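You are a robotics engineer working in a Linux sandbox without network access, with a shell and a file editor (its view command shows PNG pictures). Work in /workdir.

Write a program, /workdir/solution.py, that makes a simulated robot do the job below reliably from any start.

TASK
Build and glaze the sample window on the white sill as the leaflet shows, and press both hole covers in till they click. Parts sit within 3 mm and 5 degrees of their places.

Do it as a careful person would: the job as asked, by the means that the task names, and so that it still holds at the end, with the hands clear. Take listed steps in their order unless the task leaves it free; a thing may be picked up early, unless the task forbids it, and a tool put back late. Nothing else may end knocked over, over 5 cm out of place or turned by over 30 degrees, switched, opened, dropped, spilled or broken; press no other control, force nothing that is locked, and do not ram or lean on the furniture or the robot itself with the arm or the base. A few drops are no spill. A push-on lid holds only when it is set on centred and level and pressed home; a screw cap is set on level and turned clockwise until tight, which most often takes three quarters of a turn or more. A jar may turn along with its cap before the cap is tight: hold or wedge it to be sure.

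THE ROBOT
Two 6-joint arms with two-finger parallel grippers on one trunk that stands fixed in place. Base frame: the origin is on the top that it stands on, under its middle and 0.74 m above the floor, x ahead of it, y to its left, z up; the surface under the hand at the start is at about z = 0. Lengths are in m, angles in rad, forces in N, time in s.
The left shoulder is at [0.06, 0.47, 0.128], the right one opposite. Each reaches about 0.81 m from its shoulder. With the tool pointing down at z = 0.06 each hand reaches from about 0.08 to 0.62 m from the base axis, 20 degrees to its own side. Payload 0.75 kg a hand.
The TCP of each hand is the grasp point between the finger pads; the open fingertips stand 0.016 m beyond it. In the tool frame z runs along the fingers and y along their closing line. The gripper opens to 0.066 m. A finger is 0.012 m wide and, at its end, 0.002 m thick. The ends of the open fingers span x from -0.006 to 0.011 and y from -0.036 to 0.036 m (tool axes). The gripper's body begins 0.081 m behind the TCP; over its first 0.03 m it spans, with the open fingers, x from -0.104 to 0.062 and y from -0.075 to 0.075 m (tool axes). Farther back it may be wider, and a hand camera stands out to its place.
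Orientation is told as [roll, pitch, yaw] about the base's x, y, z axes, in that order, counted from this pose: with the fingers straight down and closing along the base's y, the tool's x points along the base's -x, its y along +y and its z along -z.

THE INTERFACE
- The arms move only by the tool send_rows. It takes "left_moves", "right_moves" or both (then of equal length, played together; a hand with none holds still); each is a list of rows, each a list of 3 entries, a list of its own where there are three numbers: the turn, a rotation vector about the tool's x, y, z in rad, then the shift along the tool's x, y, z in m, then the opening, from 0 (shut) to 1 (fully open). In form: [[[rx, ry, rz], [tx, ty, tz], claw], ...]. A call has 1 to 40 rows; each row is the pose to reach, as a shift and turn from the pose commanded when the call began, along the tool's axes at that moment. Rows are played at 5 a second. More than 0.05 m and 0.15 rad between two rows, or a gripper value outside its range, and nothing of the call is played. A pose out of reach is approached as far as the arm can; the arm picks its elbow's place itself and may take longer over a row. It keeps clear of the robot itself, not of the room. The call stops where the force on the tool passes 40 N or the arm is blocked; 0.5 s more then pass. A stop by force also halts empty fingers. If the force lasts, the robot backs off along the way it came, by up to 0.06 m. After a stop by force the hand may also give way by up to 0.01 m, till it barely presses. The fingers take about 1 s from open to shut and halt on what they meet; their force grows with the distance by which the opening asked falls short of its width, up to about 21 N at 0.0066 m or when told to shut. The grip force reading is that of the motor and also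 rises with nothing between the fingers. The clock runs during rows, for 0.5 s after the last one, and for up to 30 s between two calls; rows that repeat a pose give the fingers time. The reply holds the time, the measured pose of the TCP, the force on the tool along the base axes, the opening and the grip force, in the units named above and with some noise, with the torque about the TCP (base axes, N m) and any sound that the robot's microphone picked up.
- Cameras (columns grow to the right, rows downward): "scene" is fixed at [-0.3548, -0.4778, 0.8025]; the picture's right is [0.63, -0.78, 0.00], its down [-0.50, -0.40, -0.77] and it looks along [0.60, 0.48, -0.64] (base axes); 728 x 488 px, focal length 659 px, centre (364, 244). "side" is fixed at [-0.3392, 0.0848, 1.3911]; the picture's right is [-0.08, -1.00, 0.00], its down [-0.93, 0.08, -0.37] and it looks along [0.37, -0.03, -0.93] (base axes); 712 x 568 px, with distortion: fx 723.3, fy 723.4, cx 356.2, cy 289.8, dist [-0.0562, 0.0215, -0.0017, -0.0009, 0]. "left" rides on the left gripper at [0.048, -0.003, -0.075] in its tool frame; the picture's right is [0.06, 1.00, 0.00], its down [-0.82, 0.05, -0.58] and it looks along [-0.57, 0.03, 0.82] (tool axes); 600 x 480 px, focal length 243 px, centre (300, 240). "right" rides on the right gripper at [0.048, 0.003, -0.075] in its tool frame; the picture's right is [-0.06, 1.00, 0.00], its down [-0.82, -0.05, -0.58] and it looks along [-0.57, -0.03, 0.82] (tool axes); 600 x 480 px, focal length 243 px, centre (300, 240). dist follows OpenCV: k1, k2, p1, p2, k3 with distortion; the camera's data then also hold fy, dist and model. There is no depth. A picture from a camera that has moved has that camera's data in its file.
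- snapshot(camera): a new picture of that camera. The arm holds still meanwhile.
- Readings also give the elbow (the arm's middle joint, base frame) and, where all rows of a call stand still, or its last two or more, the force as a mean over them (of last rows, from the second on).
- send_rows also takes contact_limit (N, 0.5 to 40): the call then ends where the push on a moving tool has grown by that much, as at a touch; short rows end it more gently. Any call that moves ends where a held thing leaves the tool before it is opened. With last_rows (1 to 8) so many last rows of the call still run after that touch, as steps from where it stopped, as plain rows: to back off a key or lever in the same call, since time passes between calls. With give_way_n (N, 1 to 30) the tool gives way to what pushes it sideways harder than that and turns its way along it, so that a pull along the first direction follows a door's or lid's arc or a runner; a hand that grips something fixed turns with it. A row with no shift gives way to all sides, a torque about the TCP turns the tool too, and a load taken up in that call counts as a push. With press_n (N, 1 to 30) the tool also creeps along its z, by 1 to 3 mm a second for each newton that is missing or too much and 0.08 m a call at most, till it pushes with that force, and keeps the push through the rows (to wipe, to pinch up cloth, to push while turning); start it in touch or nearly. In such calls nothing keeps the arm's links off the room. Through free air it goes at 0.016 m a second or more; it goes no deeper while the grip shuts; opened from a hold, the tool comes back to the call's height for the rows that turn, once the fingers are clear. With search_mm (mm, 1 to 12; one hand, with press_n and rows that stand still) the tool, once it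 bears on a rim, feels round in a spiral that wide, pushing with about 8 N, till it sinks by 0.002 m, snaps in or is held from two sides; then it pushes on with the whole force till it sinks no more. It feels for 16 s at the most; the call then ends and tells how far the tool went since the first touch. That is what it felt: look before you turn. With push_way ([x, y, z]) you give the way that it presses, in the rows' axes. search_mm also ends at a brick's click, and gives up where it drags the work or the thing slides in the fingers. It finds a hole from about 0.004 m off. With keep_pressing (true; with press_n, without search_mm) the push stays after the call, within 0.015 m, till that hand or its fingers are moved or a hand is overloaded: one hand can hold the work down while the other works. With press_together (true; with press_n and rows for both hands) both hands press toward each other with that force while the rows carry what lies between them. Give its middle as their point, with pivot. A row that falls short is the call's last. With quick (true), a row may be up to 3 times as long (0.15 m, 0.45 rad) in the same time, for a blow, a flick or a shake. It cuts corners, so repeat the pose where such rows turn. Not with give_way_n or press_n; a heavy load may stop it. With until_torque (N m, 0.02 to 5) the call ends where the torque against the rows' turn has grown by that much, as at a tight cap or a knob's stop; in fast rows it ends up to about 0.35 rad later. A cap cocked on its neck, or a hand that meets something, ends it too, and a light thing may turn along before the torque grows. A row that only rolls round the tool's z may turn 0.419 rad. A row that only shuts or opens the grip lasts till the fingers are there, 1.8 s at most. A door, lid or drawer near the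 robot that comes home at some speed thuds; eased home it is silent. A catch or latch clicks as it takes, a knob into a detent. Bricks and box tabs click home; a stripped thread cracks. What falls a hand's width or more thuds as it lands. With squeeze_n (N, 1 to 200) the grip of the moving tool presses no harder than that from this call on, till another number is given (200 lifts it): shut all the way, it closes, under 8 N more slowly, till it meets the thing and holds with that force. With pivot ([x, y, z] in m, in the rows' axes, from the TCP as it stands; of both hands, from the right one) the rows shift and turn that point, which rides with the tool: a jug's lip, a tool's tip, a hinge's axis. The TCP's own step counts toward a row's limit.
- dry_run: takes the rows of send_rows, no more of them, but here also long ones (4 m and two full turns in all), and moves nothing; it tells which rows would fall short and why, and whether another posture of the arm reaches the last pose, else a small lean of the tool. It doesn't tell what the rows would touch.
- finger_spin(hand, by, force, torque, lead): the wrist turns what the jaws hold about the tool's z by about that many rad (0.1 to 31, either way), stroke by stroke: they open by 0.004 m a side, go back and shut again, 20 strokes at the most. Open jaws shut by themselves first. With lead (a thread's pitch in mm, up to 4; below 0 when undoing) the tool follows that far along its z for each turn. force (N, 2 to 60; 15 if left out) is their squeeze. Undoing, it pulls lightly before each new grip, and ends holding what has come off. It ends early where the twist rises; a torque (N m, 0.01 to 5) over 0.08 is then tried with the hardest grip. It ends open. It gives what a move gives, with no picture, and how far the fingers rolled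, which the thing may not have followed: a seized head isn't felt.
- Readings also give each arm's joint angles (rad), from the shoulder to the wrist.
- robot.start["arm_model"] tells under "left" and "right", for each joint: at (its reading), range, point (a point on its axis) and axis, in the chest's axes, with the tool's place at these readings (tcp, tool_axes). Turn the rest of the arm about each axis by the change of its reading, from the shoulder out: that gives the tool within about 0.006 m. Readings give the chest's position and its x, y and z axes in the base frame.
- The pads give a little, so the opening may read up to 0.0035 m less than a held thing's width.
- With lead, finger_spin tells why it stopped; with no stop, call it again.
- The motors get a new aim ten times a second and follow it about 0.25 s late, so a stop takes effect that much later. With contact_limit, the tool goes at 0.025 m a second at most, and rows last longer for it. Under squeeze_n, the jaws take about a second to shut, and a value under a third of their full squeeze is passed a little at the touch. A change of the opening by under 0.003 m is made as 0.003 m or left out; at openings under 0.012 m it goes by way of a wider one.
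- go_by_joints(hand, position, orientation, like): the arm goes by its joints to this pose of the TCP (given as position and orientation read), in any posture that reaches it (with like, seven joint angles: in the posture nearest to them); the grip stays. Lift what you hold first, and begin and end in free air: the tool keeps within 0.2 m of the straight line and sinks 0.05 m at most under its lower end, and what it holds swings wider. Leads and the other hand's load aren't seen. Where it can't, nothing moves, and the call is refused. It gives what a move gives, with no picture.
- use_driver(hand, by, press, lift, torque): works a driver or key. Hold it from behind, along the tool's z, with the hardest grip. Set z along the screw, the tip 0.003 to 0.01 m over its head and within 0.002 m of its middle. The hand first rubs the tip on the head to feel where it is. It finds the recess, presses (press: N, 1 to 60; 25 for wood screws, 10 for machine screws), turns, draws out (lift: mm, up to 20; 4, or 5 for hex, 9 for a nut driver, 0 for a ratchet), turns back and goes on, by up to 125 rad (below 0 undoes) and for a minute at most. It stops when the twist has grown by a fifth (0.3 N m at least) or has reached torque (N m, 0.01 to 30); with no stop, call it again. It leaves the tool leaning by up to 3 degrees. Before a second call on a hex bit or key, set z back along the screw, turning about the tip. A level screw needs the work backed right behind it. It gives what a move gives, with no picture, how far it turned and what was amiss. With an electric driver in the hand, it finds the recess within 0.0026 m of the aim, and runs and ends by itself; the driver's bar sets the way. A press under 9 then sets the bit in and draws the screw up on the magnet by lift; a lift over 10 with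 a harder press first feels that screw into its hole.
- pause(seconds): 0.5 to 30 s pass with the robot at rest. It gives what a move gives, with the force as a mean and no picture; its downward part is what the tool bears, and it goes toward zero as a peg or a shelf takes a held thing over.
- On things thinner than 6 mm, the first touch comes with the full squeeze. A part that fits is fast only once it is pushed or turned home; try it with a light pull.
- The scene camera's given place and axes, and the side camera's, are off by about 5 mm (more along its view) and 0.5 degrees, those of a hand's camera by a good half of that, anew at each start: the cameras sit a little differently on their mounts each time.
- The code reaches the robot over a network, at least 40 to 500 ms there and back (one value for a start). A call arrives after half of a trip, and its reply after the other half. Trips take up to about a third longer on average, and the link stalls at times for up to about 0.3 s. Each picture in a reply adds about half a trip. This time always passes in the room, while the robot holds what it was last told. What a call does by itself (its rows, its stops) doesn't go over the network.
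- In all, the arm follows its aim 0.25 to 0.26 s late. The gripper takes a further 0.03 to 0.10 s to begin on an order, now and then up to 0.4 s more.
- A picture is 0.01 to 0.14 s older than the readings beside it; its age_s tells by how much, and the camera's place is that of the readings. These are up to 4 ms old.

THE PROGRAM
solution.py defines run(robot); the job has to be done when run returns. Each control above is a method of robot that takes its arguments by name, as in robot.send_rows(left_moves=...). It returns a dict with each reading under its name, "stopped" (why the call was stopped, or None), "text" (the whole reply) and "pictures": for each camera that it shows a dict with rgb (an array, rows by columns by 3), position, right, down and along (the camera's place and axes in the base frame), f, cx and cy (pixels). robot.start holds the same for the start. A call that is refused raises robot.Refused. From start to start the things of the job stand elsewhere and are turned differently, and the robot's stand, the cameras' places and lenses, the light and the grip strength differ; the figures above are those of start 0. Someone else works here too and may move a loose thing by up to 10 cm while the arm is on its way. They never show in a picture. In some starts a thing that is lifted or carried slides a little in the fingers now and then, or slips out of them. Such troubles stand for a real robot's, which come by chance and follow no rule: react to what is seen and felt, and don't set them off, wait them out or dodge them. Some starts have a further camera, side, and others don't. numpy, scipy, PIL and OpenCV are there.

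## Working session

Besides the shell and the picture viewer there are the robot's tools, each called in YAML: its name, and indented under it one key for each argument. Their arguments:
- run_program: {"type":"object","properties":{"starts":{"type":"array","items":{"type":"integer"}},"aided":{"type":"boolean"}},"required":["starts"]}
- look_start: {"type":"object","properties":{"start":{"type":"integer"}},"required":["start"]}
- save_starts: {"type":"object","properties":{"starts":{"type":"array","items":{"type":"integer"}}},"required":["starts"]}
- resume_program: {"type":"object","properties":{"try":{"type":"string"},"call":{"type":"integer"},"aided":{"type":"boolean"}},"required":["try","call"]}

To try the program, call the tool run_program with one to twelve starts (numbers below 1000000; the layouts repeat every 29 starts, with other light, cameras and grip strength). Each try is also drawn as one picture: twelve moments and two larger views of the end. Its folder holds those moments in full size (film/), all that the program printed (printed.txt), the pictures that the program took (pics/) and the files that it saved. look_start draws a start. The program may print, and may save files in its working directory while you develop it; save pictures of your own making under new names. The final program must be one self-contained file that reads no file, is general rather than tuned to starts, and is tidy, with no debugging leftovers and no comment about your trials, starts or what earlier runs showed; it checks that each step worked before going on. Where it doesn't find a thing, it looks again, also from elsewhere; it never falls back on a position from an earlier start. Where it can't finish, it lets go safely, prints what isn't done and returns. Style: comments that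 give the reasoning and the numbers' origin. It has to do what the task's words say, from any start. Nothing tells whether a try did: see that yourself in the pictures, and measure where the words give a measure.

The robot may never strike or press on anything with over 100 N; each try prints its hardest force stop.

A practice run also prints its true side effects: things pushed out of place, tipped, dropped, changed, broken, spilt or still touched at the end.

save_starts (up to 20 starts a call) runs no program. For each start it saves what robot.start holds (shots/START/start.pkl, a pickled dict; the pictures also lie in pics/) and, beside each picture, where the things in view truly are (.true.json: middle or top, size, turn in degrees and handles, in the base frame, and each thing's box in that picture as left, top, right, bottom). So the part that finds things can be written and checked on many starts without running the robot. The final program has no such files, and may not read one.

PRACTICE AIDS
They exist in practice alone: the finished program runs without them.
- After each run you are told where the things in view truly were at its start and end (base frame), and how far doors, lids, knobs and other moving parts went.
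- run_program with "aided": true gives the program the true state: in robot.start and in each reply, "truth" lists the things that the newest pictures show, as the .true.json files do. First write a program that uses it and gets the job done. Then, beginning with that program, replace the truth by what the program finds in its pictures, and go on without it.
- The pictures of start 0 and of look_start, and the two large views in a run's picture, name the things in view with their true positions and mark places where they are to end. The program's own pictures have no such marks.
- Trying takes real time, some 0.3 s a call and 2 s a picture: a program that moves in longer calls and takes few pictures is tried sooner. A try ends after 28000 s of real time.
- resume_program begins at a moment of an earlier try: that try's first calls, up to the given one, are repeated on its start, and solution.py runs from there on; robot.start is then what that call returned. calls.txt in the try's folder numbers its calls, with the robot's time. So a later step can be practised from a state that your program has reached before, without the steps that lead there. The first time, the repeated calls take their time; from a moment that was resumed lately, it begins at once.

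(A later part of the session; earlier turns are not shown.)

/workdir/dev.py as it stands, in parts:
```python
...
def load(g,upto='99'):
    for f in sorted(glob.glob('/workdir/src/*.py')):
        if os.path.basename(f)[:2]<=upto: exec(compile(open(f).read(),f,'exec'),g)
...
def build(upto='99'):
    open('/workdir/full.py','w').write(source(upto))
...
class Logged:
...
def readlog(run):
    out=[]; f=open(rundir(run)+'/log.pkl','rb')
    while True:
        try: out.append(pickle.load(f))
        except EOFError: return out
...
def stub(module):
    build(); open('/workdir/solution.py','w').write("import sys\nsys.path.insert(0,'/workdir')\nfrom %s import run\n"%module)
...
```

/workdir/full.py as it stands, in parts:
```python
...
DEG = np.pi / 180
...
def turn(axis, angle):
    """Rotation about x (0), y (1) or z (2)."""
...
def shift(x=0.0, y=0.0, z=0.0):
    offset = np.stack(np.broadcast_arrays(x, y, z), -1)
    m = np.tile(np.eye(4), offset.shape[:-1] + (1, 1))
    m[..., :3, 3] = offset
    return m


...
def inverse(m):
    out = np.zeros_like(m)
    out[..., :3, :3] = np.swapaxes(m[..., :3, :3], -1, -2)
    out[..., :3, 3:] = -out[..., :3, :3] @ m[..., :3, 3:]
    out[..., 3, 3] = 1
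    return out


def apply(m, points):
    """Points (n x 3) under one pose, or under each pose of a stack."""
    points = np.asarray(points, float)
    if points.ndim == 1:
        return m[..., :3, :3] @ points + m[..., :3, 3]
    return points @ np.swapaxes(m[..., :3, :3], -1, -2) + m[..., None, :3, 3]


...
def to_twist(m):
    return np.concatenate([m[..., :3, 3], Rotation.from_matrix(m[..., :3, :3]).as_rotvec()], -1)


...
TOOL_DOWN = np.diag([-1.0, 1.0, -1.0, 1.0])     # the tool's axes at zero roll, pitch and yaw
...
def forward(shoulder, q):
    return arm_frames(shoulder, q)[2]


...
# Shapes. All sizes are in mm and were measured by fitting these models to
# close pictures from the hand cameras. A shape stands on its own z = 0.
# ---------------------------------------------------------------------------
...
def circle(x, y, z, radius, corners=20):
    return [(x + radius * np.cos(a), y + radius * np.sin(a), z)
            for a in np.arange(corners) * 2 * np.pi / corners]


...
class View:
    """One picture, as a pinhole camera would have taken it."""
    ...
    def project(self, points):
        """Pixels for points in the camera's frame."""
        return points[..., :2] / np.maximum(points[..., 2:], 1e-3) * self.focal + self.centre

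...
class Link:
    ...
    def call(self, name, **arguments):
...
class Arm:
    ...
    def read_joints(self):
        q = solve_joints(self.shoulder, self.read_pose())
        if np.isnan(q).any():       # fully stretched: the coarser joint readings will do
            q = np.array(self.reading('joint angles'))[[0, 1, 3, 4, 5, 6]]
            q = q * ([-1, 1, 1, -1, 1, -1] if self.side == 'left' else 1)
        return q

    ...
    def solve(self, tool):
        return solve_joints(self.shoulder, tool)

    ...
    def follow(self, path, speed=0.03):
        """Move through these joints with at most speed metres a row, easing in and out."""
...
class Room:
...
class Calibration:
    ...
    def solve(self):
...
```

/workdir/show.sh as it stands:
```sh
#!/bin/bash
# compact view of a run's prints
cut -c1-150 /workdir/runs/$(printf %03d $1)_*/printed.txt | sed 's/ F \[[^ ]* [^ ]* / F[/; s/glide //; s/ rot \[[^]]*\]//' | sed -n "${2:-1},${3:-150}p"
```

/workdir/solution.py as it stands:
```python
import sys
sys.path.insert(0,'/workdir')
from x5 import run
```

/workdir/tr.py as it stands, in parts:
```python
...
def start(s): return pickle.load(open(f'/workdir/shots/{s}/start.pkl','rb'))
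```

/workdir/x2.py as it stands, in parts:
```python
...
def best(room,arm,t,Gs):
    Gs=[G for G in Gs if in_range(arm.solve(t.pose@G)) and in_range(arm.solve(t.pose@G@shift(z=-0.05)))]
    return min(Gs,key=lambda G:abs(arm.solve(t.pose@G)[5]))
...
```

View /workdir/start0/pics/000_side.png

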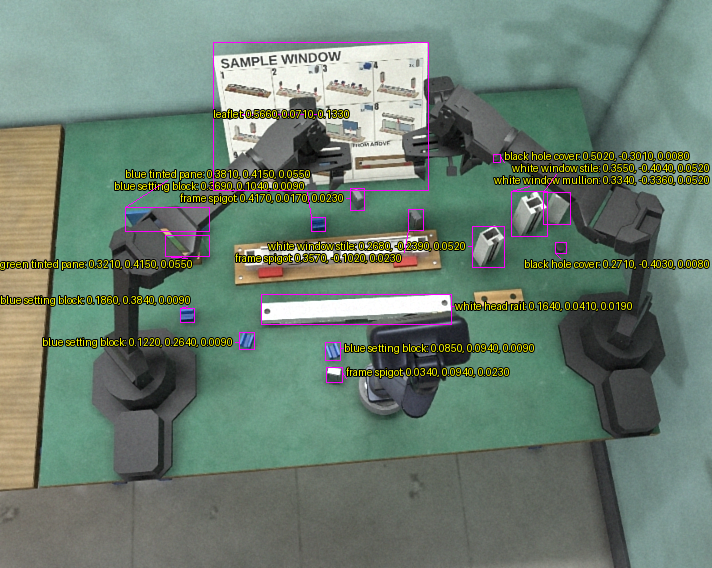

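```bash
cd /workdir; ./show.sh 18 1 200 | tail -62; cat tr.py; sed -n 236,243p runs/018_start0/calls.txt; ls shots | head -50 | tr '\n' ' '
```

```text
  truth [0.291, 0.121, 0.044] yaw -90.0 tilt 0 [0.035, 0.053]
  truth [0.291, 0.196, 0.044] yaw -91.0 tilt 0 [0.035, 0.053]
setting block 3 left tilt -0 w 0.022 direct
  77 fit setting block 0.89/120 [0.7 -0.2 1.1 0.0 -0.0 -0.2]
  78 l dz -24.2 miss [-0.5 -0.8 -0.8] F[4.4]  
  79 l dz -13.2 miss [-0.7 0.7 -1.3] F[4.5]  
  80 l dz -5.7 miss [-0.1 0.8 -2.3] F[2.7]  
  81 fit setting block 0.86/156 [-0.1 0.5 0.7 0.0 -0.1 -0.1]
  83 grip 0.0 -> 21.3 moved [-0.5 1.7 -1.4] 
  84 l dz 15.0 miss [-1.1 1.1 -3.5] F[-7.3]  
  86 l dz -15.2 miss [-0.0 0.7 -1.4] F[3.0]  
  87 fit setting block 0.88/129 [-0.3 -0.4 -0.3 0.1 0.4 -0.5]
  87 fit window 0.84/931 [-0.0 0.4 -0.1 0.2 -0.1 -0.1]
  88 l dz -3.9 miss [-0.9 -0.1 -2.3] F[3.8]  
  89 l dz -1.7 miss [-0.5 -0.3 -2.1] F[4.7]  
  90 l dz 0.1 miss [-0.4 -0.2 -0.4] F[3.0]  
  91 l dz -6.6 miss [-0.1 -0.1 1.9] F[14.2]  
  92 l dz -3.9 miss [-0.1 -0.3 3.8] F[15.5]  
  94 grip 25.6 -> 21.8 moved [-0.1 0.3 0.6] 
  95 l dz 15.0 miss [-0.5 0.7 -3.6] F[-5.9]  
  96 l dz 30.0 miss [-0.4 0.6 0.3] F[-7.1]  
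  truth [0.291, 0.121, 0.044] yaw -90.0 tilt 0 [0.035, 0.053]
  truth [0.291, 0.196, 0.044] yaw -91.0 tilt 0 [0.035, 0.053]
  truth [0.291, 0.018, 0.044] yaw 90.0 tilt 0 [0.035, 0.053]
setting block 4 right tilt -0 w 0.022 direct
  100 fit setting block 0.82/114 [0.6 -1.8 0.8 0.0 0.0 0.3]
  101 r dz -25.4 miss [-0.0 -0.1 -3.0] F[3.1]  
  102 r dz -11.0 miss [0.1 -0.6 -5.2] F[3.8]  
  103 r dz -1.8 miss [-0.4 -2.5 -9.3] F[-1.9]  
  104 fit setting block 0.76/144 [-0.2 -0.3 0.2 -0.0 0.1 -0.2]
  106 grip 0.0 -> 21.3 moved [0.2 0.5 -0.2] 
  107 r dz 15.0 miss [-0.2 0.1 -3.8] F[-5.6]  
  109 r dz -14.0 miss [-1.4 1.7 -1.7] F[3.9]  
  110 fit setting block 0.72/111 [-0.3 -1.7 0.8 -0.1 0.9 -0.0]
  110 fit window 0.80/490 [0.5 -0.0 0.5 -0.0 0.1 -0.0]
  111 r dz -2.0 miss [-2.7 -0.1 -1.7] F[0.3]  
  112 r dz -2.3 miss [0.9 1.0 0.5] F[6.1]  
  113 r dz -2.5 miss [0.4 0.5 1.1] F[0.5]  
  114 r dz -8.1 miss [-0.3 0.2 6.3] F[15.7]  
  115 r dz -8.3 miss [-0.3 0.2 8.3] F[21.5]  
  117 grip 25.6 -> 21.1 moved [-0.1 0.0 0.0] 
  118 r dz 15.0 miss [0.2 -0.3 -3.8] F[-6.8]  
  119 r dz 30.0 miss [-0.0 0.3 0.5] F[-6.4]  
  truth [0.291, -0.056, 0.044] yaw -89.0 tilt 0 [0.035, 0.053]
  truth [0.291, 0.121, 0.044] yaw -90.0 tilt 0 [0.035, 0.053]
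  truth [0.291, 0.196, 0.044] yaw -91.0 tilt 0 [0.035, 0.053]
  truth [0.291, 0.018, 0.044] yaw 90.0 tilt 0 [0.035, 0.053]
left stile right tilt 60 w 0.036000000000000004 direct
TROUBLE stopped in row 4 (right hand): the arm was blocked (upper arm on something outside); the commanded pose is now the measured one
  123 r dz 50.0 miss [1.2 2.8 -31.8] F[1.3]  stopped in row 6 (right hand): the arm was blocked (upper arm on some
[([0.268, -0.239, 0.052], -155.0, 0), ([0.355, -0.404, 0.052], -111.0, 0)]
left stile right tilt 60 w 0.036000000000000004 direct
  126 fit stile 0.75/174 [1.4 -2.7 -0.0 -0.1 -0.2 0.3]
  127 r dz -11.9 miss [-1.0 0.3 -3.5] F[3.4]  
  128 r dz -3.4 miss [-1.0 -1.3 -4.4] F[1.4]  
  129 r dz 0.9 miss [-0.5 1.0 -2.7] F[2.3]  
  130 fit stile 0.84/236 [-0.3 0.0 -0.1 -0.0 0.0 -0.1]
  132 grip 0.0 -> 35.5 moved [-0.6 0.7 -0.9] 
  133 r dz 15.0 miss [-0.5 -1.2 -4.2] F[-9.5]  
TROUBLE stopped in row 9 (right hand): the arm was blocked (upper arm on something outside); the commanded pose is now the measured one
  135 r dz 50.0 miss [0.1 2.6 -40.8] F[1.5] heard=thud stopped in row 5 (right hand): the arm was blocked (upper arm
[([0.279, -0.31, 0.016], -62.0, 90), ([0.366, -0.418, 0.052], -109.0, 0)]
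import pickle,json,glob,numpy as np
def things(s):
    th={}
    for f in glob.glob(f'/workdir/shots/{s}/pics/*.true.json'):
        for t in json.load(open(f))['things']:
            th[(t['name'],tuple(t['centre']))]=t
    return [th[k] for k in sorted(th)]
def start(s): return pickle.load(open(f'/workdir/shots/{s}/start.pkl','rb'))
236 405.1 s send_rows
237 406.7 s send_rows
238 408.3 s send_rows
239 408.6 s snapshot
240 417.7 s send_rows
241 419.3 s send_rows
242 421.1 s send_rows
243 421.4 s snapshot
0 1 10 11 12 13 14 15 16 17 18 19 2 20 21 22 23 24 25 26 27 28 3 4 5 6 7 8 9 
```

```bash
cd /workdir; cat lag.py; cat d5.py | head -40
```

```text
# aim minus reading after each call, from a log
import dev,full,sys
from full import *
def series(run,aims=None):
    L=dev.readlog(run); link=Link(dev.Still(dev.unpack(L[0][2])) if aims is None else dev.Still(None)) if aims is None else None
    out=[]; sh={'left':np.array([.06,.47,.128]),'right':np.array([.06,-.47,.128])}
    def rd(r,h):
        T=shift(*r[h+'_position']); T[:3,:3]=Rotation.from_euler('xyz',r[h+'_orientation']).as_matrix(); return solve_joints(sh[h],T@TOOL_DOWN)
    aim=aims or {h:rd(L[0][2],h) for h in sh}; prev=L[0][2]
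    for n,(name,k,r) in enumerate(L):
        if name!='send_rows' or 'refused' in r: continue
        for h in sh:
            if h+'_moves' in k:
                rows=k[h+'_moves']; Q=solve_joints(sh[h],forward(sh[h],aim[h])@from_twist([[0]*6]+[x[1]+x[0] for x in rows])); aim[h]=Q[-1]
                if r['stopped'] or 'out of reach' in r['text']: aim[h]=rd(r,h); continue
                out.append(dict(n=n,h=h,q=rd(r,h),e=aim[h]-rd(r,h),dq=rd(r,h)-rd(prev,h),da=Q[-1]-Q[0],last=Q[-1]-Q[-2],gap=r[h+'_finger_gap'],F=r[h+'_contact_force']))
        prev=r
    return out,aim
if __name__=='__main__':
    o,aim=series('runs/008_start0'); o2,_=series(12,aim)
    i3=lambda v:' '.join('%5.0f'%x for x in np.clip(v*1e3,-999,999))
    for d in o2[:40]: print('%3d %s da %s | dq %s | e %s'%(d['n'],d['h'][0],i3(d['da']),i3(d['dq']),i3(d['e'])))
from lag import *
s,h=dev.restore('runs/012_start0/s065.pkl',None,full)
o,_=series(18,{a.side:a.aim.copy() for a in s.room.arms})
i3=lambda v:' '.join('%4.0f'%x for x in np.clip(v*1e3,-999,999))
prev={}
for d in o:
    p=prev.get(d['h']); prev[d['h']]=d
    if p and (41<=d['n']<=45 or 99<=d['n']<=113 or 127<=d['n']<=129): print('%3d %s da %s | dq %s | e %s | q %s'%(d['n'],d['h'][0],i3(d['e']+d['q']-p['e']-p['q']),i3(d['dq']),i3(d['e']),d['q'][1:5]))
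L=dev.readlog(18)
for n in(122,123,134,135): print(L[n][2]['right_elbow'],L[n][2]['right_joint angles'])
```

```bash
cd /workdir; cat > w1.py <<'E'
import dev,full,tr
from full import *
dev.build()
L=dev.readlog(18)
for i in (121,123,134,135):
    r=L[i][2]; q=np.array(r['right_joint angles'])[[0,1,3,4,5,6]]
    top=apply(shift(.06,-.47,.128)@turn(2,q[0])@turn(1,q[1]),[0,0,.3]); print(i,q,top*1e3,r['right_elbow'],r['right_contact_force'])
# right edge of the table in all layouts, from the side picture
ims=[]
for k in range(29):
    st=tr.start(k)
    p=st['pictures'].get('side')
    if p is None: ims.append(np.zeros((200,150,3),np.uint8)); continue
    v=View(p); xs,ys=np.meshgrid(np.linspace(.9,-.1,200),np.linspace(-.5,-.8,150),indexing='ij')
    uv=v.project(apply(inverse(v.pose),np.stack([xs,ys,0*xs],-1).reshape(-1,3))).reshape(200,150,2).astype(np.float32)
    im=cv2.remap(v.rgb[...,::-1].copy(),uv[...,0],uv[...,1],1)
    for y in (50,75,100): im[::4,y]=(0,0,255)
    cv2.putText(im,str(k),(2,14),0,.5,(0,255,255)); ims.append(im)
ims.append(ims[0]*0)
cv2.imwrite('v/edge.png',np.vstack([np.hstack(ims[i:i+10]) for i in (0,10,20)]))
E
python3 w1.py
```

```text
121 [ 1.43 -0.53  2.48 -1.06  1.02 -0.87] [  38.75 -618.85  387.6 ] [0.046, -0.5681, 0.417] [1.2, 8.6, 1.0]
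123 [ 1.46 -0.57  2.48 -1.07  1.05 -1.18] [  42.02 -630.13  381.05] [0.048, -0.5801, 0.4131] [1.8, 4.5, 1.3]
134 [ 1.26 -0.56  2.56 -1.17  0.77 -1.5 ] [  11.87 -622.45  381.86] [0.027, -0.574, 0.4141] [-0.3, -0.6, 1.2]
135 [ 1.27 -0.56  2.52 -1.09  0.79 -1.63] [  12.18 -622.54  381.86] [0.027, -0.574, 0.4141] [1.3, 5.2, 1.5]
```

View /workdir/v/edge.png

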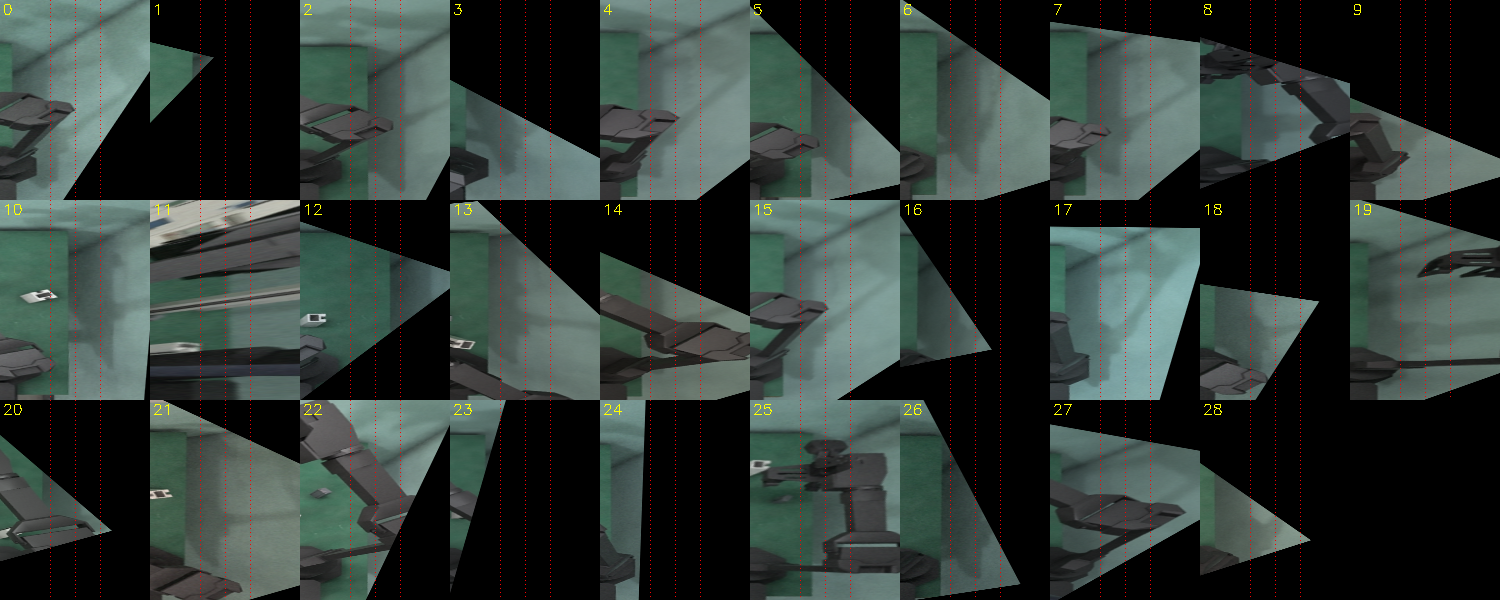

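```bash
cd /workdir; python3 d5.py
```

```text
 41 l da   -2   28   23   -2  -35    4 | dq   -2   25   28   -1  -41    3 | e   -1   13    3   -3    0    5 | q [0.1  1.99 0.02 1.05]
 43 l da   -3   14  -16   19    5  -23 | dq   -0   15   -3   10   -2  -13 | e   -5   12  -10    6    7   -5 | q [0.12 1.98 0.03 1.05]
 44 l da   -7    8   -2   -0  -17   -7 | dq  -11   10   -7    6  -11  -18 | e    0   10   -5   -0    0    7 | q [0.13 1.98 0.03 1.04]
 45 l da   12  -20   22  -13   -9   13 | dq    8   -0   14   -7  -13   14 | e    4   -9    2   -6    4    6 | q [0.13 1.99 0.02 1.03]
 99 r da  999  999 -878   -0 -221  999 | dq  999  999 -894  -27 -215  999 | e   -1    2    7   13   -2    3 | q [0.85 0.74 0.01 1.55]
101 r da   -2    0   85   13  -79   -4 | dq   -2    4   87   12  -82   -2 | e   -1   -2    5   14    1    1 | q [0.86 0.83 0.03 1.47]
102 r da   -0   22   23   -0  -33    0 | dq    0   23   11   -1  -22    4 | e   -1   -3   16   15  -10   -3 | q [0.88 0.84 0.02 1.45]
103 r da   -0  -27   27    2  -31   -6 | dq   -0   -2   41    3  -41    0 | e   -1  -28    3   14    0   -9 | q [0.88 0.88 0.03 1.41]
105 r da    3   24   -2   -3   -4    9 | dq    0   -0    0   -1   -1    0 | e    2   -3    0   12   -2   -1 | q [0.88 0.88 0.03 1.41]
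106 r da    0   -0    0   -0   -0    0 | dq   -0   -0    1   -0   -3   -0 | e    2   -3   -1   12    1   -1 | q [0.88 0.88 0.03 1.4 ]
107 r da    0  -29  -29    0   39   -0 | dq   -0   -2  -33    1   42    1 | e    2  -29    3   11   -2   -1 | q [0.88 0.85 0.03 1.45]
108 r da -465 -391  578   -3 -170  999 | dq -462 -430  580    3 -173  999 | e   -1   10    2    5    1    0 | q [0.45 1.43 0.03 1.27]
109 r da   -1   20   22   14  -31    0 | dq    0   25   15   11  -26    3 | e   -3    5    9    8   -4   -2 | q [0.47 1.44 0.04 1.25]
111 r da   -3   20  -30  -11   24   -3 | dq   -1   14  -11   -5   16   -1 | e   -5   10  -10    2    4   -4 | q [0.49 1.43 0.04 1.26]
112 r da   -5    7   -4   -0  -10   -5 | dq   -5    9  -10   -1   -2   -6 | e   -5    8   -4    3   -4   -3 | q [0.5  1.42 0.03 1.26]
113 r da    2  -25   23    0  -10    2 | dq    1   -5   13   -0  -14   -1 | e   -3  -13    6    3    0   -1 | q [0.49 1.43 0.03 1.25]
127 r da -134   97   -4 -189  -86   92 | dq -132   96    2 -193  -88   84 | e   -6   -6   -1    5   -1  -24 | q [-0.31  2.8  -1.69  0.79]
128 r da  -65   64  -22 -106  -28   83 | dq  -65   61  -13 -103  -29   81 | e   -6   -3  -10    1    0  -22 | q [-0.25  2.79 -1.8   0.76]
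129 r da  -29   32  -13  -53  -10   42 | dq  -30   31  -15  -54  -12   40 | e   -5   -2   -8    2    3  -20 | q [-0.22  2.77 -1.85  0.75]
[0.048, -0.5801, 0.4131] [1.457, -0.567, 0.0, 2.557, -1.127, 0.993, -1.058]
[0.048, -0.5801, 0.4131] [1.459, -0.567, 0.0, 2.485, -1.07, 1.049, -1.175]
[0.027, -0.574, 0.4141] [1.265, -0.562, 0.0, 2.564, -1.173, 0.766, -1.497]
[0.027, -0.574, 0.4141] [1.267, -0.562, 0.0, 2.517, -1.094, 0.794, -1.634]
```

```bash
cd /workdir; cat > x9.py <<'E'
# one-row steps of random size on all joints of both arms
import dev,full,pickle
from full import *
def run(robot):
    robot=dev.Logged(robot,limit=400); room=Room(robot); rnd=np.random.default_rng(1); out=[]
    for (x,y,z,yaw) in ((.3,.15,.22,0),(.42,.2,.2,90),(.25,.3,.2,-60)):
        base={}
        for a in room.arms:
            s=np.sign(a.shoulder[1]); base[a]=a.solve(shift(x,s*y,z)@turn(2,s*yaw*DEG)@TOOL_DOWN); a.follow([base[a]])
        for n in range(55):
            rows={}; rec=[]
            for a in room.arms:
                q=a.read_joints(); da=rnd.normal(size=6)*np.array([8,22,18,14,14,14])*1e-3-.25*(a.aim-base[a])
                k=1 if n%5 else 2
                rows[a.side+'_moves']=a.rows([a.aim+da*(i+1)/k for i in range(k)]); rec.append([a.side,x,k,q,a.aim.copy(),da]); a.aim=a.aim+da
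            r=room.link.call('send_rows',**rows)
            if r['stopped']: print(r['text'][:200]); return
            for a,c in zip(room.arms,rec): out.append(c+[a.read_joints()])
    pickle.dump(out,open('steps.pkl','wb'))
E
python3 -c "import dev; dev.stub('x9')"
```

```text
(no output)
```

run_program:
  starts: [0,9]
  aided: true

```text
start 0: the program ran to its end; ended at 202 s after 171 calls; force stops 0; side effects: none; picture: runs/019_start0/film.png
truly, at the start (base frame, m): frame spigot middle [0.417, 0.017, 0.023], turned -64.0 degrees; white window stile middle [0.268, -0.239, 0.052], turned -155.0 degrees; frame spigot middle [0.034, 0.094, 0.023], turned 165.0 degrees; white window mullion middle [0.334, -0.336, 0.052], turned 20.0 degrees; frame spigot middle [0.357, -0.102, 0.023], turned -64.0 degrees; white window stile middle [0.355, -0.404, 0.052], turned -111.0 degrees; blue setting block middle [0.085, 0.094, 0.009], turned 15.0 degrees; blue setting block middle [0.122, 0.264, 0.009], turned -21.0 degrees; blue setting block middle [0.186, 0.384, 0.009], turned 89.0 degrees; blue setting block middle [0.369, 0.104, 0.009], turned -86.0 degrees; green tinted pane middle [0.321, 0.415, 0.055], turned -90.0 degrees; blue tinted pane middle [0.381, 0.415, 0.055], turned -90.0 degrees; white head rail middle [0.164, 0.041, 0.019], turned -92.0 degrees; black hole cover middle [0.502, -0.301, 0.008], turned 136.0 degrees; black hole cover middle [0.271, -0.403, 0.008], turned 27.0 degrees; leaflet middle [0.566, 0.071, 0.133], turned -90.0 degrees
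truly, at the end (base frame, m): frame spigot middle [0.417, 0.017, 0.023], turned -64.0 degrees; white window stile middle [0.268, -0.239, 0.052], turned -155.0 degrees; frame spigot middle [0.034, 0.094, 0.023], turned 165.0 degrees; white window mullion middle [0.334, -0.336, 0.052], turned 20.0 degrees; frame spigot middle [0.357, -0.102, 0.023], turned -64.0 degrees; white window stile middle [0.355, -0.404, 0.052], turned -111.0 degrees; blue setting block middle [0.085, 0.094, 0.009], turned 15.0 degrees; blue setting block middle [0.122, 0.264, 0.009], turned -21.0 degrees; blue setting block middle [0.186, 0.384, 0.009], turned 89.0 degrees; blue setting block middle [0.369, 0.104, 0.009], turned -86.0 degrees; green tinted pane middle [0.321, 0.415, 0.055], turned -90.0 degrees; blue tinted pane middle [0.381, 0.415, 0.055], turned -90.0 degrees; white head rail middle [0.164, 0.041, 0.019], turned -92.0 degrees; black hole cover middle [0.502, -0.301, 0.008], turned 136.0 degrees; black hole cover middle [0.271, -0.403, 0.008], turned 27.0 degrees; leaflet middle [0.566, 0.071, 0.133], turned -90.0 degrees

start 9: the program ran to its end; ended at 178 s after 171 calls; force stops 0; side effects: none; picture: runs/019_start9/film.png
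truly, at the start (base frame, m): frame spigot middle [0.396, -0.092, 0.023], turned 174.0 degrees; white window stile middle [0.415, 0.012, 0.052], turned -16.0 degrees; frame spigot middle [0.225, -0.047, 0.023], turned -125.0 degrees; white window mullion middle [0.388, 0.2, 0.052], turned 5.0 degrees; frame spigot middle [0.041, -0.334, 0.023], turned -38.0 degrees; white window stile middle [0.335, -0.28, 0.052], turned -171.0 degrees; blue setting block middle [0.124, 0.334, 0.009], turned 99.0 degrees; blue setting block middle [0.177, 0.298, 0.009], turned 134.0 degrees; blue setting block middle [0.497, 0.375, 0.009], turned 123.0 degrees; blue setting block middle [0.099, 0.107, 0.009], turned -127.0 degrees; green tinted pane middle [0.321, 0.415, 0.055], turned -90.0 degrees; blue tinted pane middle [0.381, 0.415, 0.055], turned -90.0 degrees; white head rail middle [0.171, 0.07, 0.019], turned -89.0 degrees; black hole cover middle [0.278, -0.215, 0.008], turned -164.0 degrees; black hole cover middle [-0.002, -0.165, 0.008], turned 88.0 degrees; leaflet middle [0.565, 0.093, 0.133], turned -90.0 degrees
truly, at the end (base frame, m): frame spigot middle [0.396, -0.092, 0.023], turned 174.0 degrees; white window stile middle [0.415, 0.012, 0.052], turned -16.0 degrees; frame spigot middle [0.225, -0.047, 0.023], turned -125.0 degrees; white window mullion middle [0.388, 0.2, 0.052], turned 5.0 degrees; frame spigot middle [0.041, -0.334, 0.023], turned -38.0 degrees; white window stile middle [0.335, -0.28, 0.052], turned -171.0 degrees; blue setting block middle [0.124, 0.334, 0.009], turned 99.0 degrees; blue setting block middle [0.177, 0.298, 0.009], turned 134.0 degrees; blue setting block middle [0.497, 0.375, 0.009], turned 123.0 degrees; blue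 setting block middle [0.099, 0.107, 0.009], turned -127.0 degrees; green tinted pane middle [0.321, 0.415, 0.055], turned -90.0 degrees; blue tinted pane middle [0.381, 0.415, 0.055], turned -90.0 degrees; white head rail middle [0.171, 0.07, 0.019], turned -89.0 degrees; black hole cover middle [0.278, -0.215, 0.008], turned -164.0 degrees; black hole cover middle [-0.002, -0.165, 0.008], turned 88.0 degrees; leaflet middle [0.565, 0.093, 0.133], turned -90.0 degrees
```

```bash
cd /workdir; cat > w2.py <<'E'
import pickle,numpy as np,cv2
rows=[]
for st in (0,9):
    D=pickle.load(open(f'runs/019_start{st}/steps.pkl','rb'))
    for side in('left','right'):
        ims=[]
        for j in range(6):
            im=np.full((220,300,3),255,np.uint8); cv2.line(im,(150,0),(150,220),(200,)*3); cv2.line(im,(0,110),(300,110),(200,)*3)
            for g in(-20,-10,10,20): cv2.line(im,(0,110-g*4),(300,110-g*4),(235,)*3); cv2.line(im,(150+g*6,0),(150+g*6,220),(235,)*3)
            for s,x,k,q,aim,da,q2 in D:
                if s!=side: continue
                u=(aim+da-q)[j]*1e3; e=(aim+da-q2)[j]*1e3
                cv2.circle(im,(int(150+u*3),int(110-e*4)),2,{.3:(255,0,0),.42:(0,0,255),.25:(0,160,0)}[x],-1 if k==1 else 1)
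            cv2.putText(im,f'{st} {side} j{j}',(3,12),0,.4,(0,0,0)); im[:,-1]=0; im[-1]=0; ims.append(im)
        rows.append(np.hstack(ims))
cv2.imwrite('v/steps.png',np.vstack(rows))
E
python3 w2.py
```

```text
(no output)
```

View /workdir/v/steps.png

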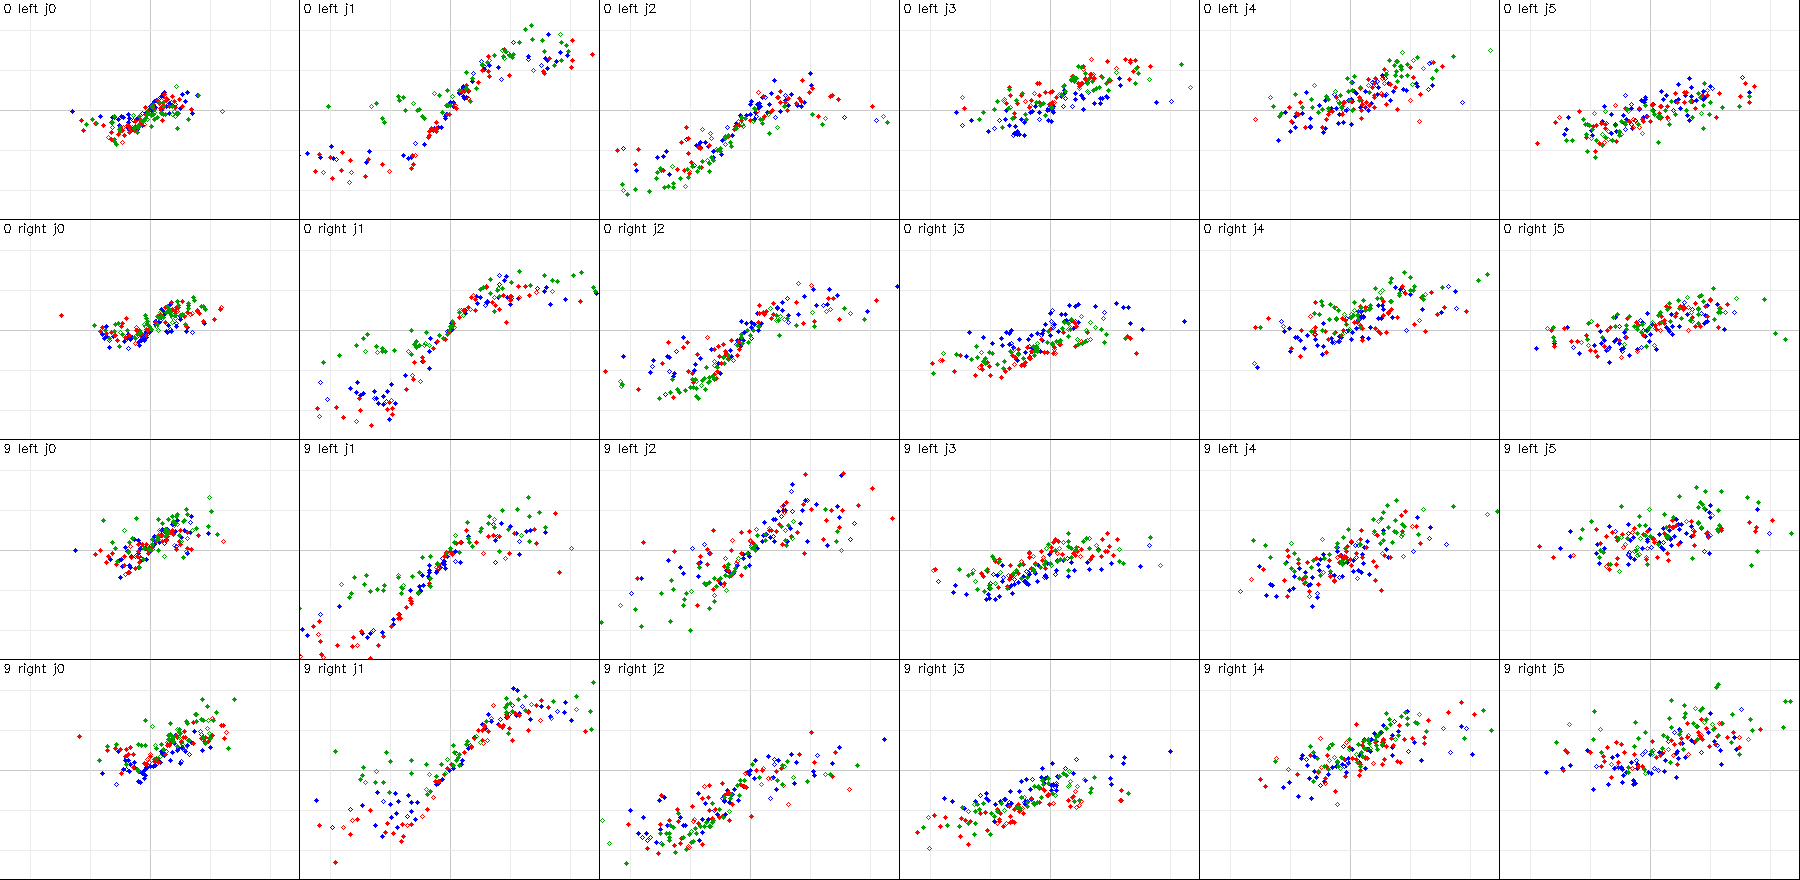

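```bash
cd /workdir; cat > w3.py <<'E'
import pickle,numpy as np
from scipy.optimize import minimize
np.set_printoptions(precision=2,suppress=True,linewidth=200)
S=[]
for st in (0,9):
    D=pickle.load(open(f'runs/019_start{st}/steps.pkl','rb'))
    for side in('left','right'):
        for x in(.3,.42,.25):
            d=[r for r in D if r[0]==side and r[1]==x]; q=np.array([r[3] for r in d]); 
            reach=.06*np.cos(q[0,1])+.3*np.sin(q[0,1])+.3*np.sin(q[0,1]+q[0,2])
            S.append((np.array([r[4]-r[3] for r in d])*1e3,np.array([r[5] for r in d])*1e3,np.array([r[4]+r[5]-r[6] for r in d])*1e3,reach,q))
E0=np.array([s[0] for s in S]);DA=np.array([s[1] for s in S]);E1=np.array([s[2] for s in S]);R=np.array([s[3] for s in S]); Q=np.array([s[4] for s in S]); print(R)
def sim(p,j,kind):
    B,B1,k,c,g=p; B=np.abs(B+B1*(R-.35))+.01; e0=E1[:,:5,j].mean(1); res=[]
    for n in range(E0.shape[1]):
        u=E0[:,n,j]-e0
        if kind=='hard': pred=e0+np.clip(u+DA[:,n,j],-B,B)
        else: pred=e0+B*np.tanh((k*DA[:,n,j]+c*u)/B)
        r=E1[:,n,j]-pred; e0=e0+g*r; res.append(r)
    return np.array(res)[5:]
for j in range(6):
    for kind in('hard','soft'):
        o=minimize(lambda p:(sim(p,j,kind)**2).mean(),[6,0,.5,.5,.3],method='Nelder-Mead',options=dict(maxiter=500)); print(j,kind,o.x,'rms %.2f'%o.fun**.5)
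    r=sim(o.x,j,'soft')
    # dependence on the other joints' steps, and on position (ripple)
    A=np.concatenate([DA[:,5:].transpose(1,0,2).reshape(-1,6),E0[:,5:].transpose(1,0,2).reshape(-1,6)-np.tile(E0.mean(1),(50,1))],1); w=np.linalg.lstsq(A,r.ravel(),rcond=None)[0]; print('   cross',w,'rms %.2f'%(r.ravel()-A@w).std())
    q1=(Q[:,:,j]+(E0+DA-E1)[:,:,j]*1e-3)[:,5:].T; best=[]
    for f in np.arange(30,3000,5.):
        best.append((np.mean([abs((r[:,i:i+3]*np.exp(1j*f*q1[:,i:i+3])).mean())**2 for i in(0,3,6,9)])**.5*2,f))
    print('   ripple',np.array(sorted(best)[-3:]).ravel())
E
python3 w3.py
```

```text
[0.4  0.45 0.25 0.4  0.45 0.26 0.4  0.45 0.26 0.4  0.45 0.25]
0 hard [2.64 0.   0.63 0.88 0.1 ] rms 2.10
0 soft [2.75 0.01 0.96 0.79 0.12] rms 2.07
   cross [-0.01 -0.    0.   -0.01 -0.    0.01 -0.01 -0.01  0.01  0.07 -0.02  0.02] rms 2.03
   ripple [  0.72 125.     0.74 150.     0.75  65.  ]
1 hard [   10.61    29.58 -2899.6   4085.14     0.22] rms 2.45
1 soft [11.12 31.62  1.17  1.06  0.22] rms 2.38
   cross [-0.02 -0.    0.01 -0.    0.01  0.01 -0.02 -0.02 -0.02  0.   -0.02  0.02] rms 2.34
   ripple [   0.65 1705.      0.65  915.      0.71 1665.  ]
2 hard [    7.27    -7.64  -520.53 -3875.48     0.34] rms 3.20
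2 soft [ 7.77 -0.    0.91  0.74  0.33] rms 3.08
   cross [ 0.01 -0.    0.01  0.   -0.01 -0.02  0.03  0.03 -0.   -0.01 -0.    0.01] rms 3.04
   ripple [  0.9  135.     0.9  415.     0.92  95.  ]
3 hard [ 3.13 -0.    0.62  1.13  0.08] rms 2.23
3 soft [3.62 0.01 0.52 0.32 0.09] rms 2.10
   cross [ 0.   -0.    0.    0.   -0.    0.    0.04  0.01  0.01  0.01  0.01  0.02] rms 2.09
   ripple [   0.6 1180.     0.6 1190.     0.6 1185. ]
4 hard [   3.68   -6.03 1112.43 -169.93    0.16] rms 3.20
4 soft [4.72 0.01 0.42 0.29 0.19] rms 3.08
   cross [ 0.    0.01  0.01  0.   -0.    0.01  0.01 -0.02 -0.03 -0.   -0.05 -0.04] rms 3.04
   ripple [ 0.92 55.    0.93 65.    0.94 60.  ]
5 hard [2.72 0.   0.75 0.7  0.06] rms 3.26
5 soft [3.3  0.01 0.4  0.23 0.08] rms 3.15
   cross [ 0.    0.    0.   -0.01  0.    0.    0.1   0.01  0.01  0.05 -0.   -0.04] rms 3.13
   ripple [  1.   220.     1.02 210.     1.02 215.  ]
```

```bash
cd /workdir; cat >> w3.py <<'E'
import full
from full import *
P={0:[2.75,0,.96,.79,.12],1:[11.1,31.6,1.17,1.06,.22],2:[7.8,0,.9,.74,.33],3:[3.6,0,.52,.32,.09],4:[4.7,0,.42,.29,.19],5:[3.3,0,.4,.23,.08]}
r=np.array([sim(P[j],j,'soft') for j in range(6)]) # joint, n, series
print(np.corrcoef(r.reshape(6,-1)))
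q=Q[:,5:].transpose(1,0,2).reshape(-1,6); rr=r.reshape(6,-1).T*1e-3; sh=np.array([0,0,0.])
a,b=forward(sh,q),forward(sh,q+rr); loc=turn(2,-q[:,0]); d=apply(loc@b,[0,0,0.])-apply(loc@a,[0,0,0.]); rot=to_twist(loc@b@inverse(loc@a))[:,3:]
print('cart mm',d.std(0)*1e3,'rot mrad',rot.std(0)*1e3); print(np.corrcoef(np.c_[d,rot].T))
print('per series',r.std(1).T)
da=DA[:,5:].transpose(2,1,0)
for j in range(6):
    o=np.argsort(np.abs(da[j]).ravel()); print(j,np.array([r[j].ravel()[c].std() for c in np.array_split(o,6)]),'lag1 %.2f'%((r[j,1:]*r[j,:-1]).mean()/r[j].var()))
E
python3 w3.py | tail -32
```

```text
   ripple [  1.   220.     1.02 210.     1.02 215.  ]
[[ 1.    0.01 -0.02 -0.48  0.02  0.57]
 [ 0.01  1.   -0.5  -0.04  0.42 -0.01]
 [-0.02 -0.5   1.    0.08 -0.66  0.02]
 [-0.48 -0.04  0.08  1.   -0.06 -0.4 ]
 [ 0.02  0.42 -0.66 -0.06  1.    0.  ]
 [ 0.57 -0.01  0.02 -0.4   0.    1.  ]]
cart mm [0.57 0.62 0.88] rot mrad [2.09 3.32 2.59]
[[ 1.   -0.04  0.15 -0.03 -0.41  0.03]
 [-0.04  1.   -0.    0.11  0.    0.21]
 [ 0.15 -0.    1.   -0.04 -0.58  0.02]
 [-0.03  0.11 -0.04  1.   -0.01  0.07]
 [-0.41  0.   -0.58 -0.01  1.   -0.01]
 [ 0.03  0.21  0.02  0.07 -0.01  1.  ]]
per series [[1.38 1.72 2.83 1.97 2.87 2.53]
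 [1.54 2.09 2.82 2.05 3.17 2.51]
 [1.98 2.27 1.89 1.99 2.25 2.87]
 [1.65 2.2  2.47 2.28 2.91 2.33]
 [1.33 2.06 3.1  1.99 3.58 2.46]
 [1.6  2.03 2.02 1.73 2.35 2.82]
 [2.1  2.61 3.75 2.04 2.84 3.11]
 [1.81 2.74 4.38 2.05 3.68 2.87]
 [3.34 2.63 2.89 2.31 3.31 4.67]
 [2.03 2.51 2.68 2.28 3.04 3.13]
 [1.63 2.29 4.41 2.05 3.75 2.41]
 [3.2  3.02 2.39 2.09 2.63 4.65]]
0 [1.49 1.53 1.74 2.28 2.36 2.71] lag1 0.18
1 [1.86 1.58 2.31 2.36 2.64 3.1 ] lag1 -0.01
2 [2.39 2.48 3.01 3.04 3.55 3.7 ] lag1 0.07
3 [1.75 1.77 2.18 2.12 2.26 2.34] lag1 0.02
4 [2.43 2.49 2.7  3.44 3.49 3.58] lag1 0.07
5 [2.43 3.16 2.89 3.28 3.49 3.51] lag1 0.08
```

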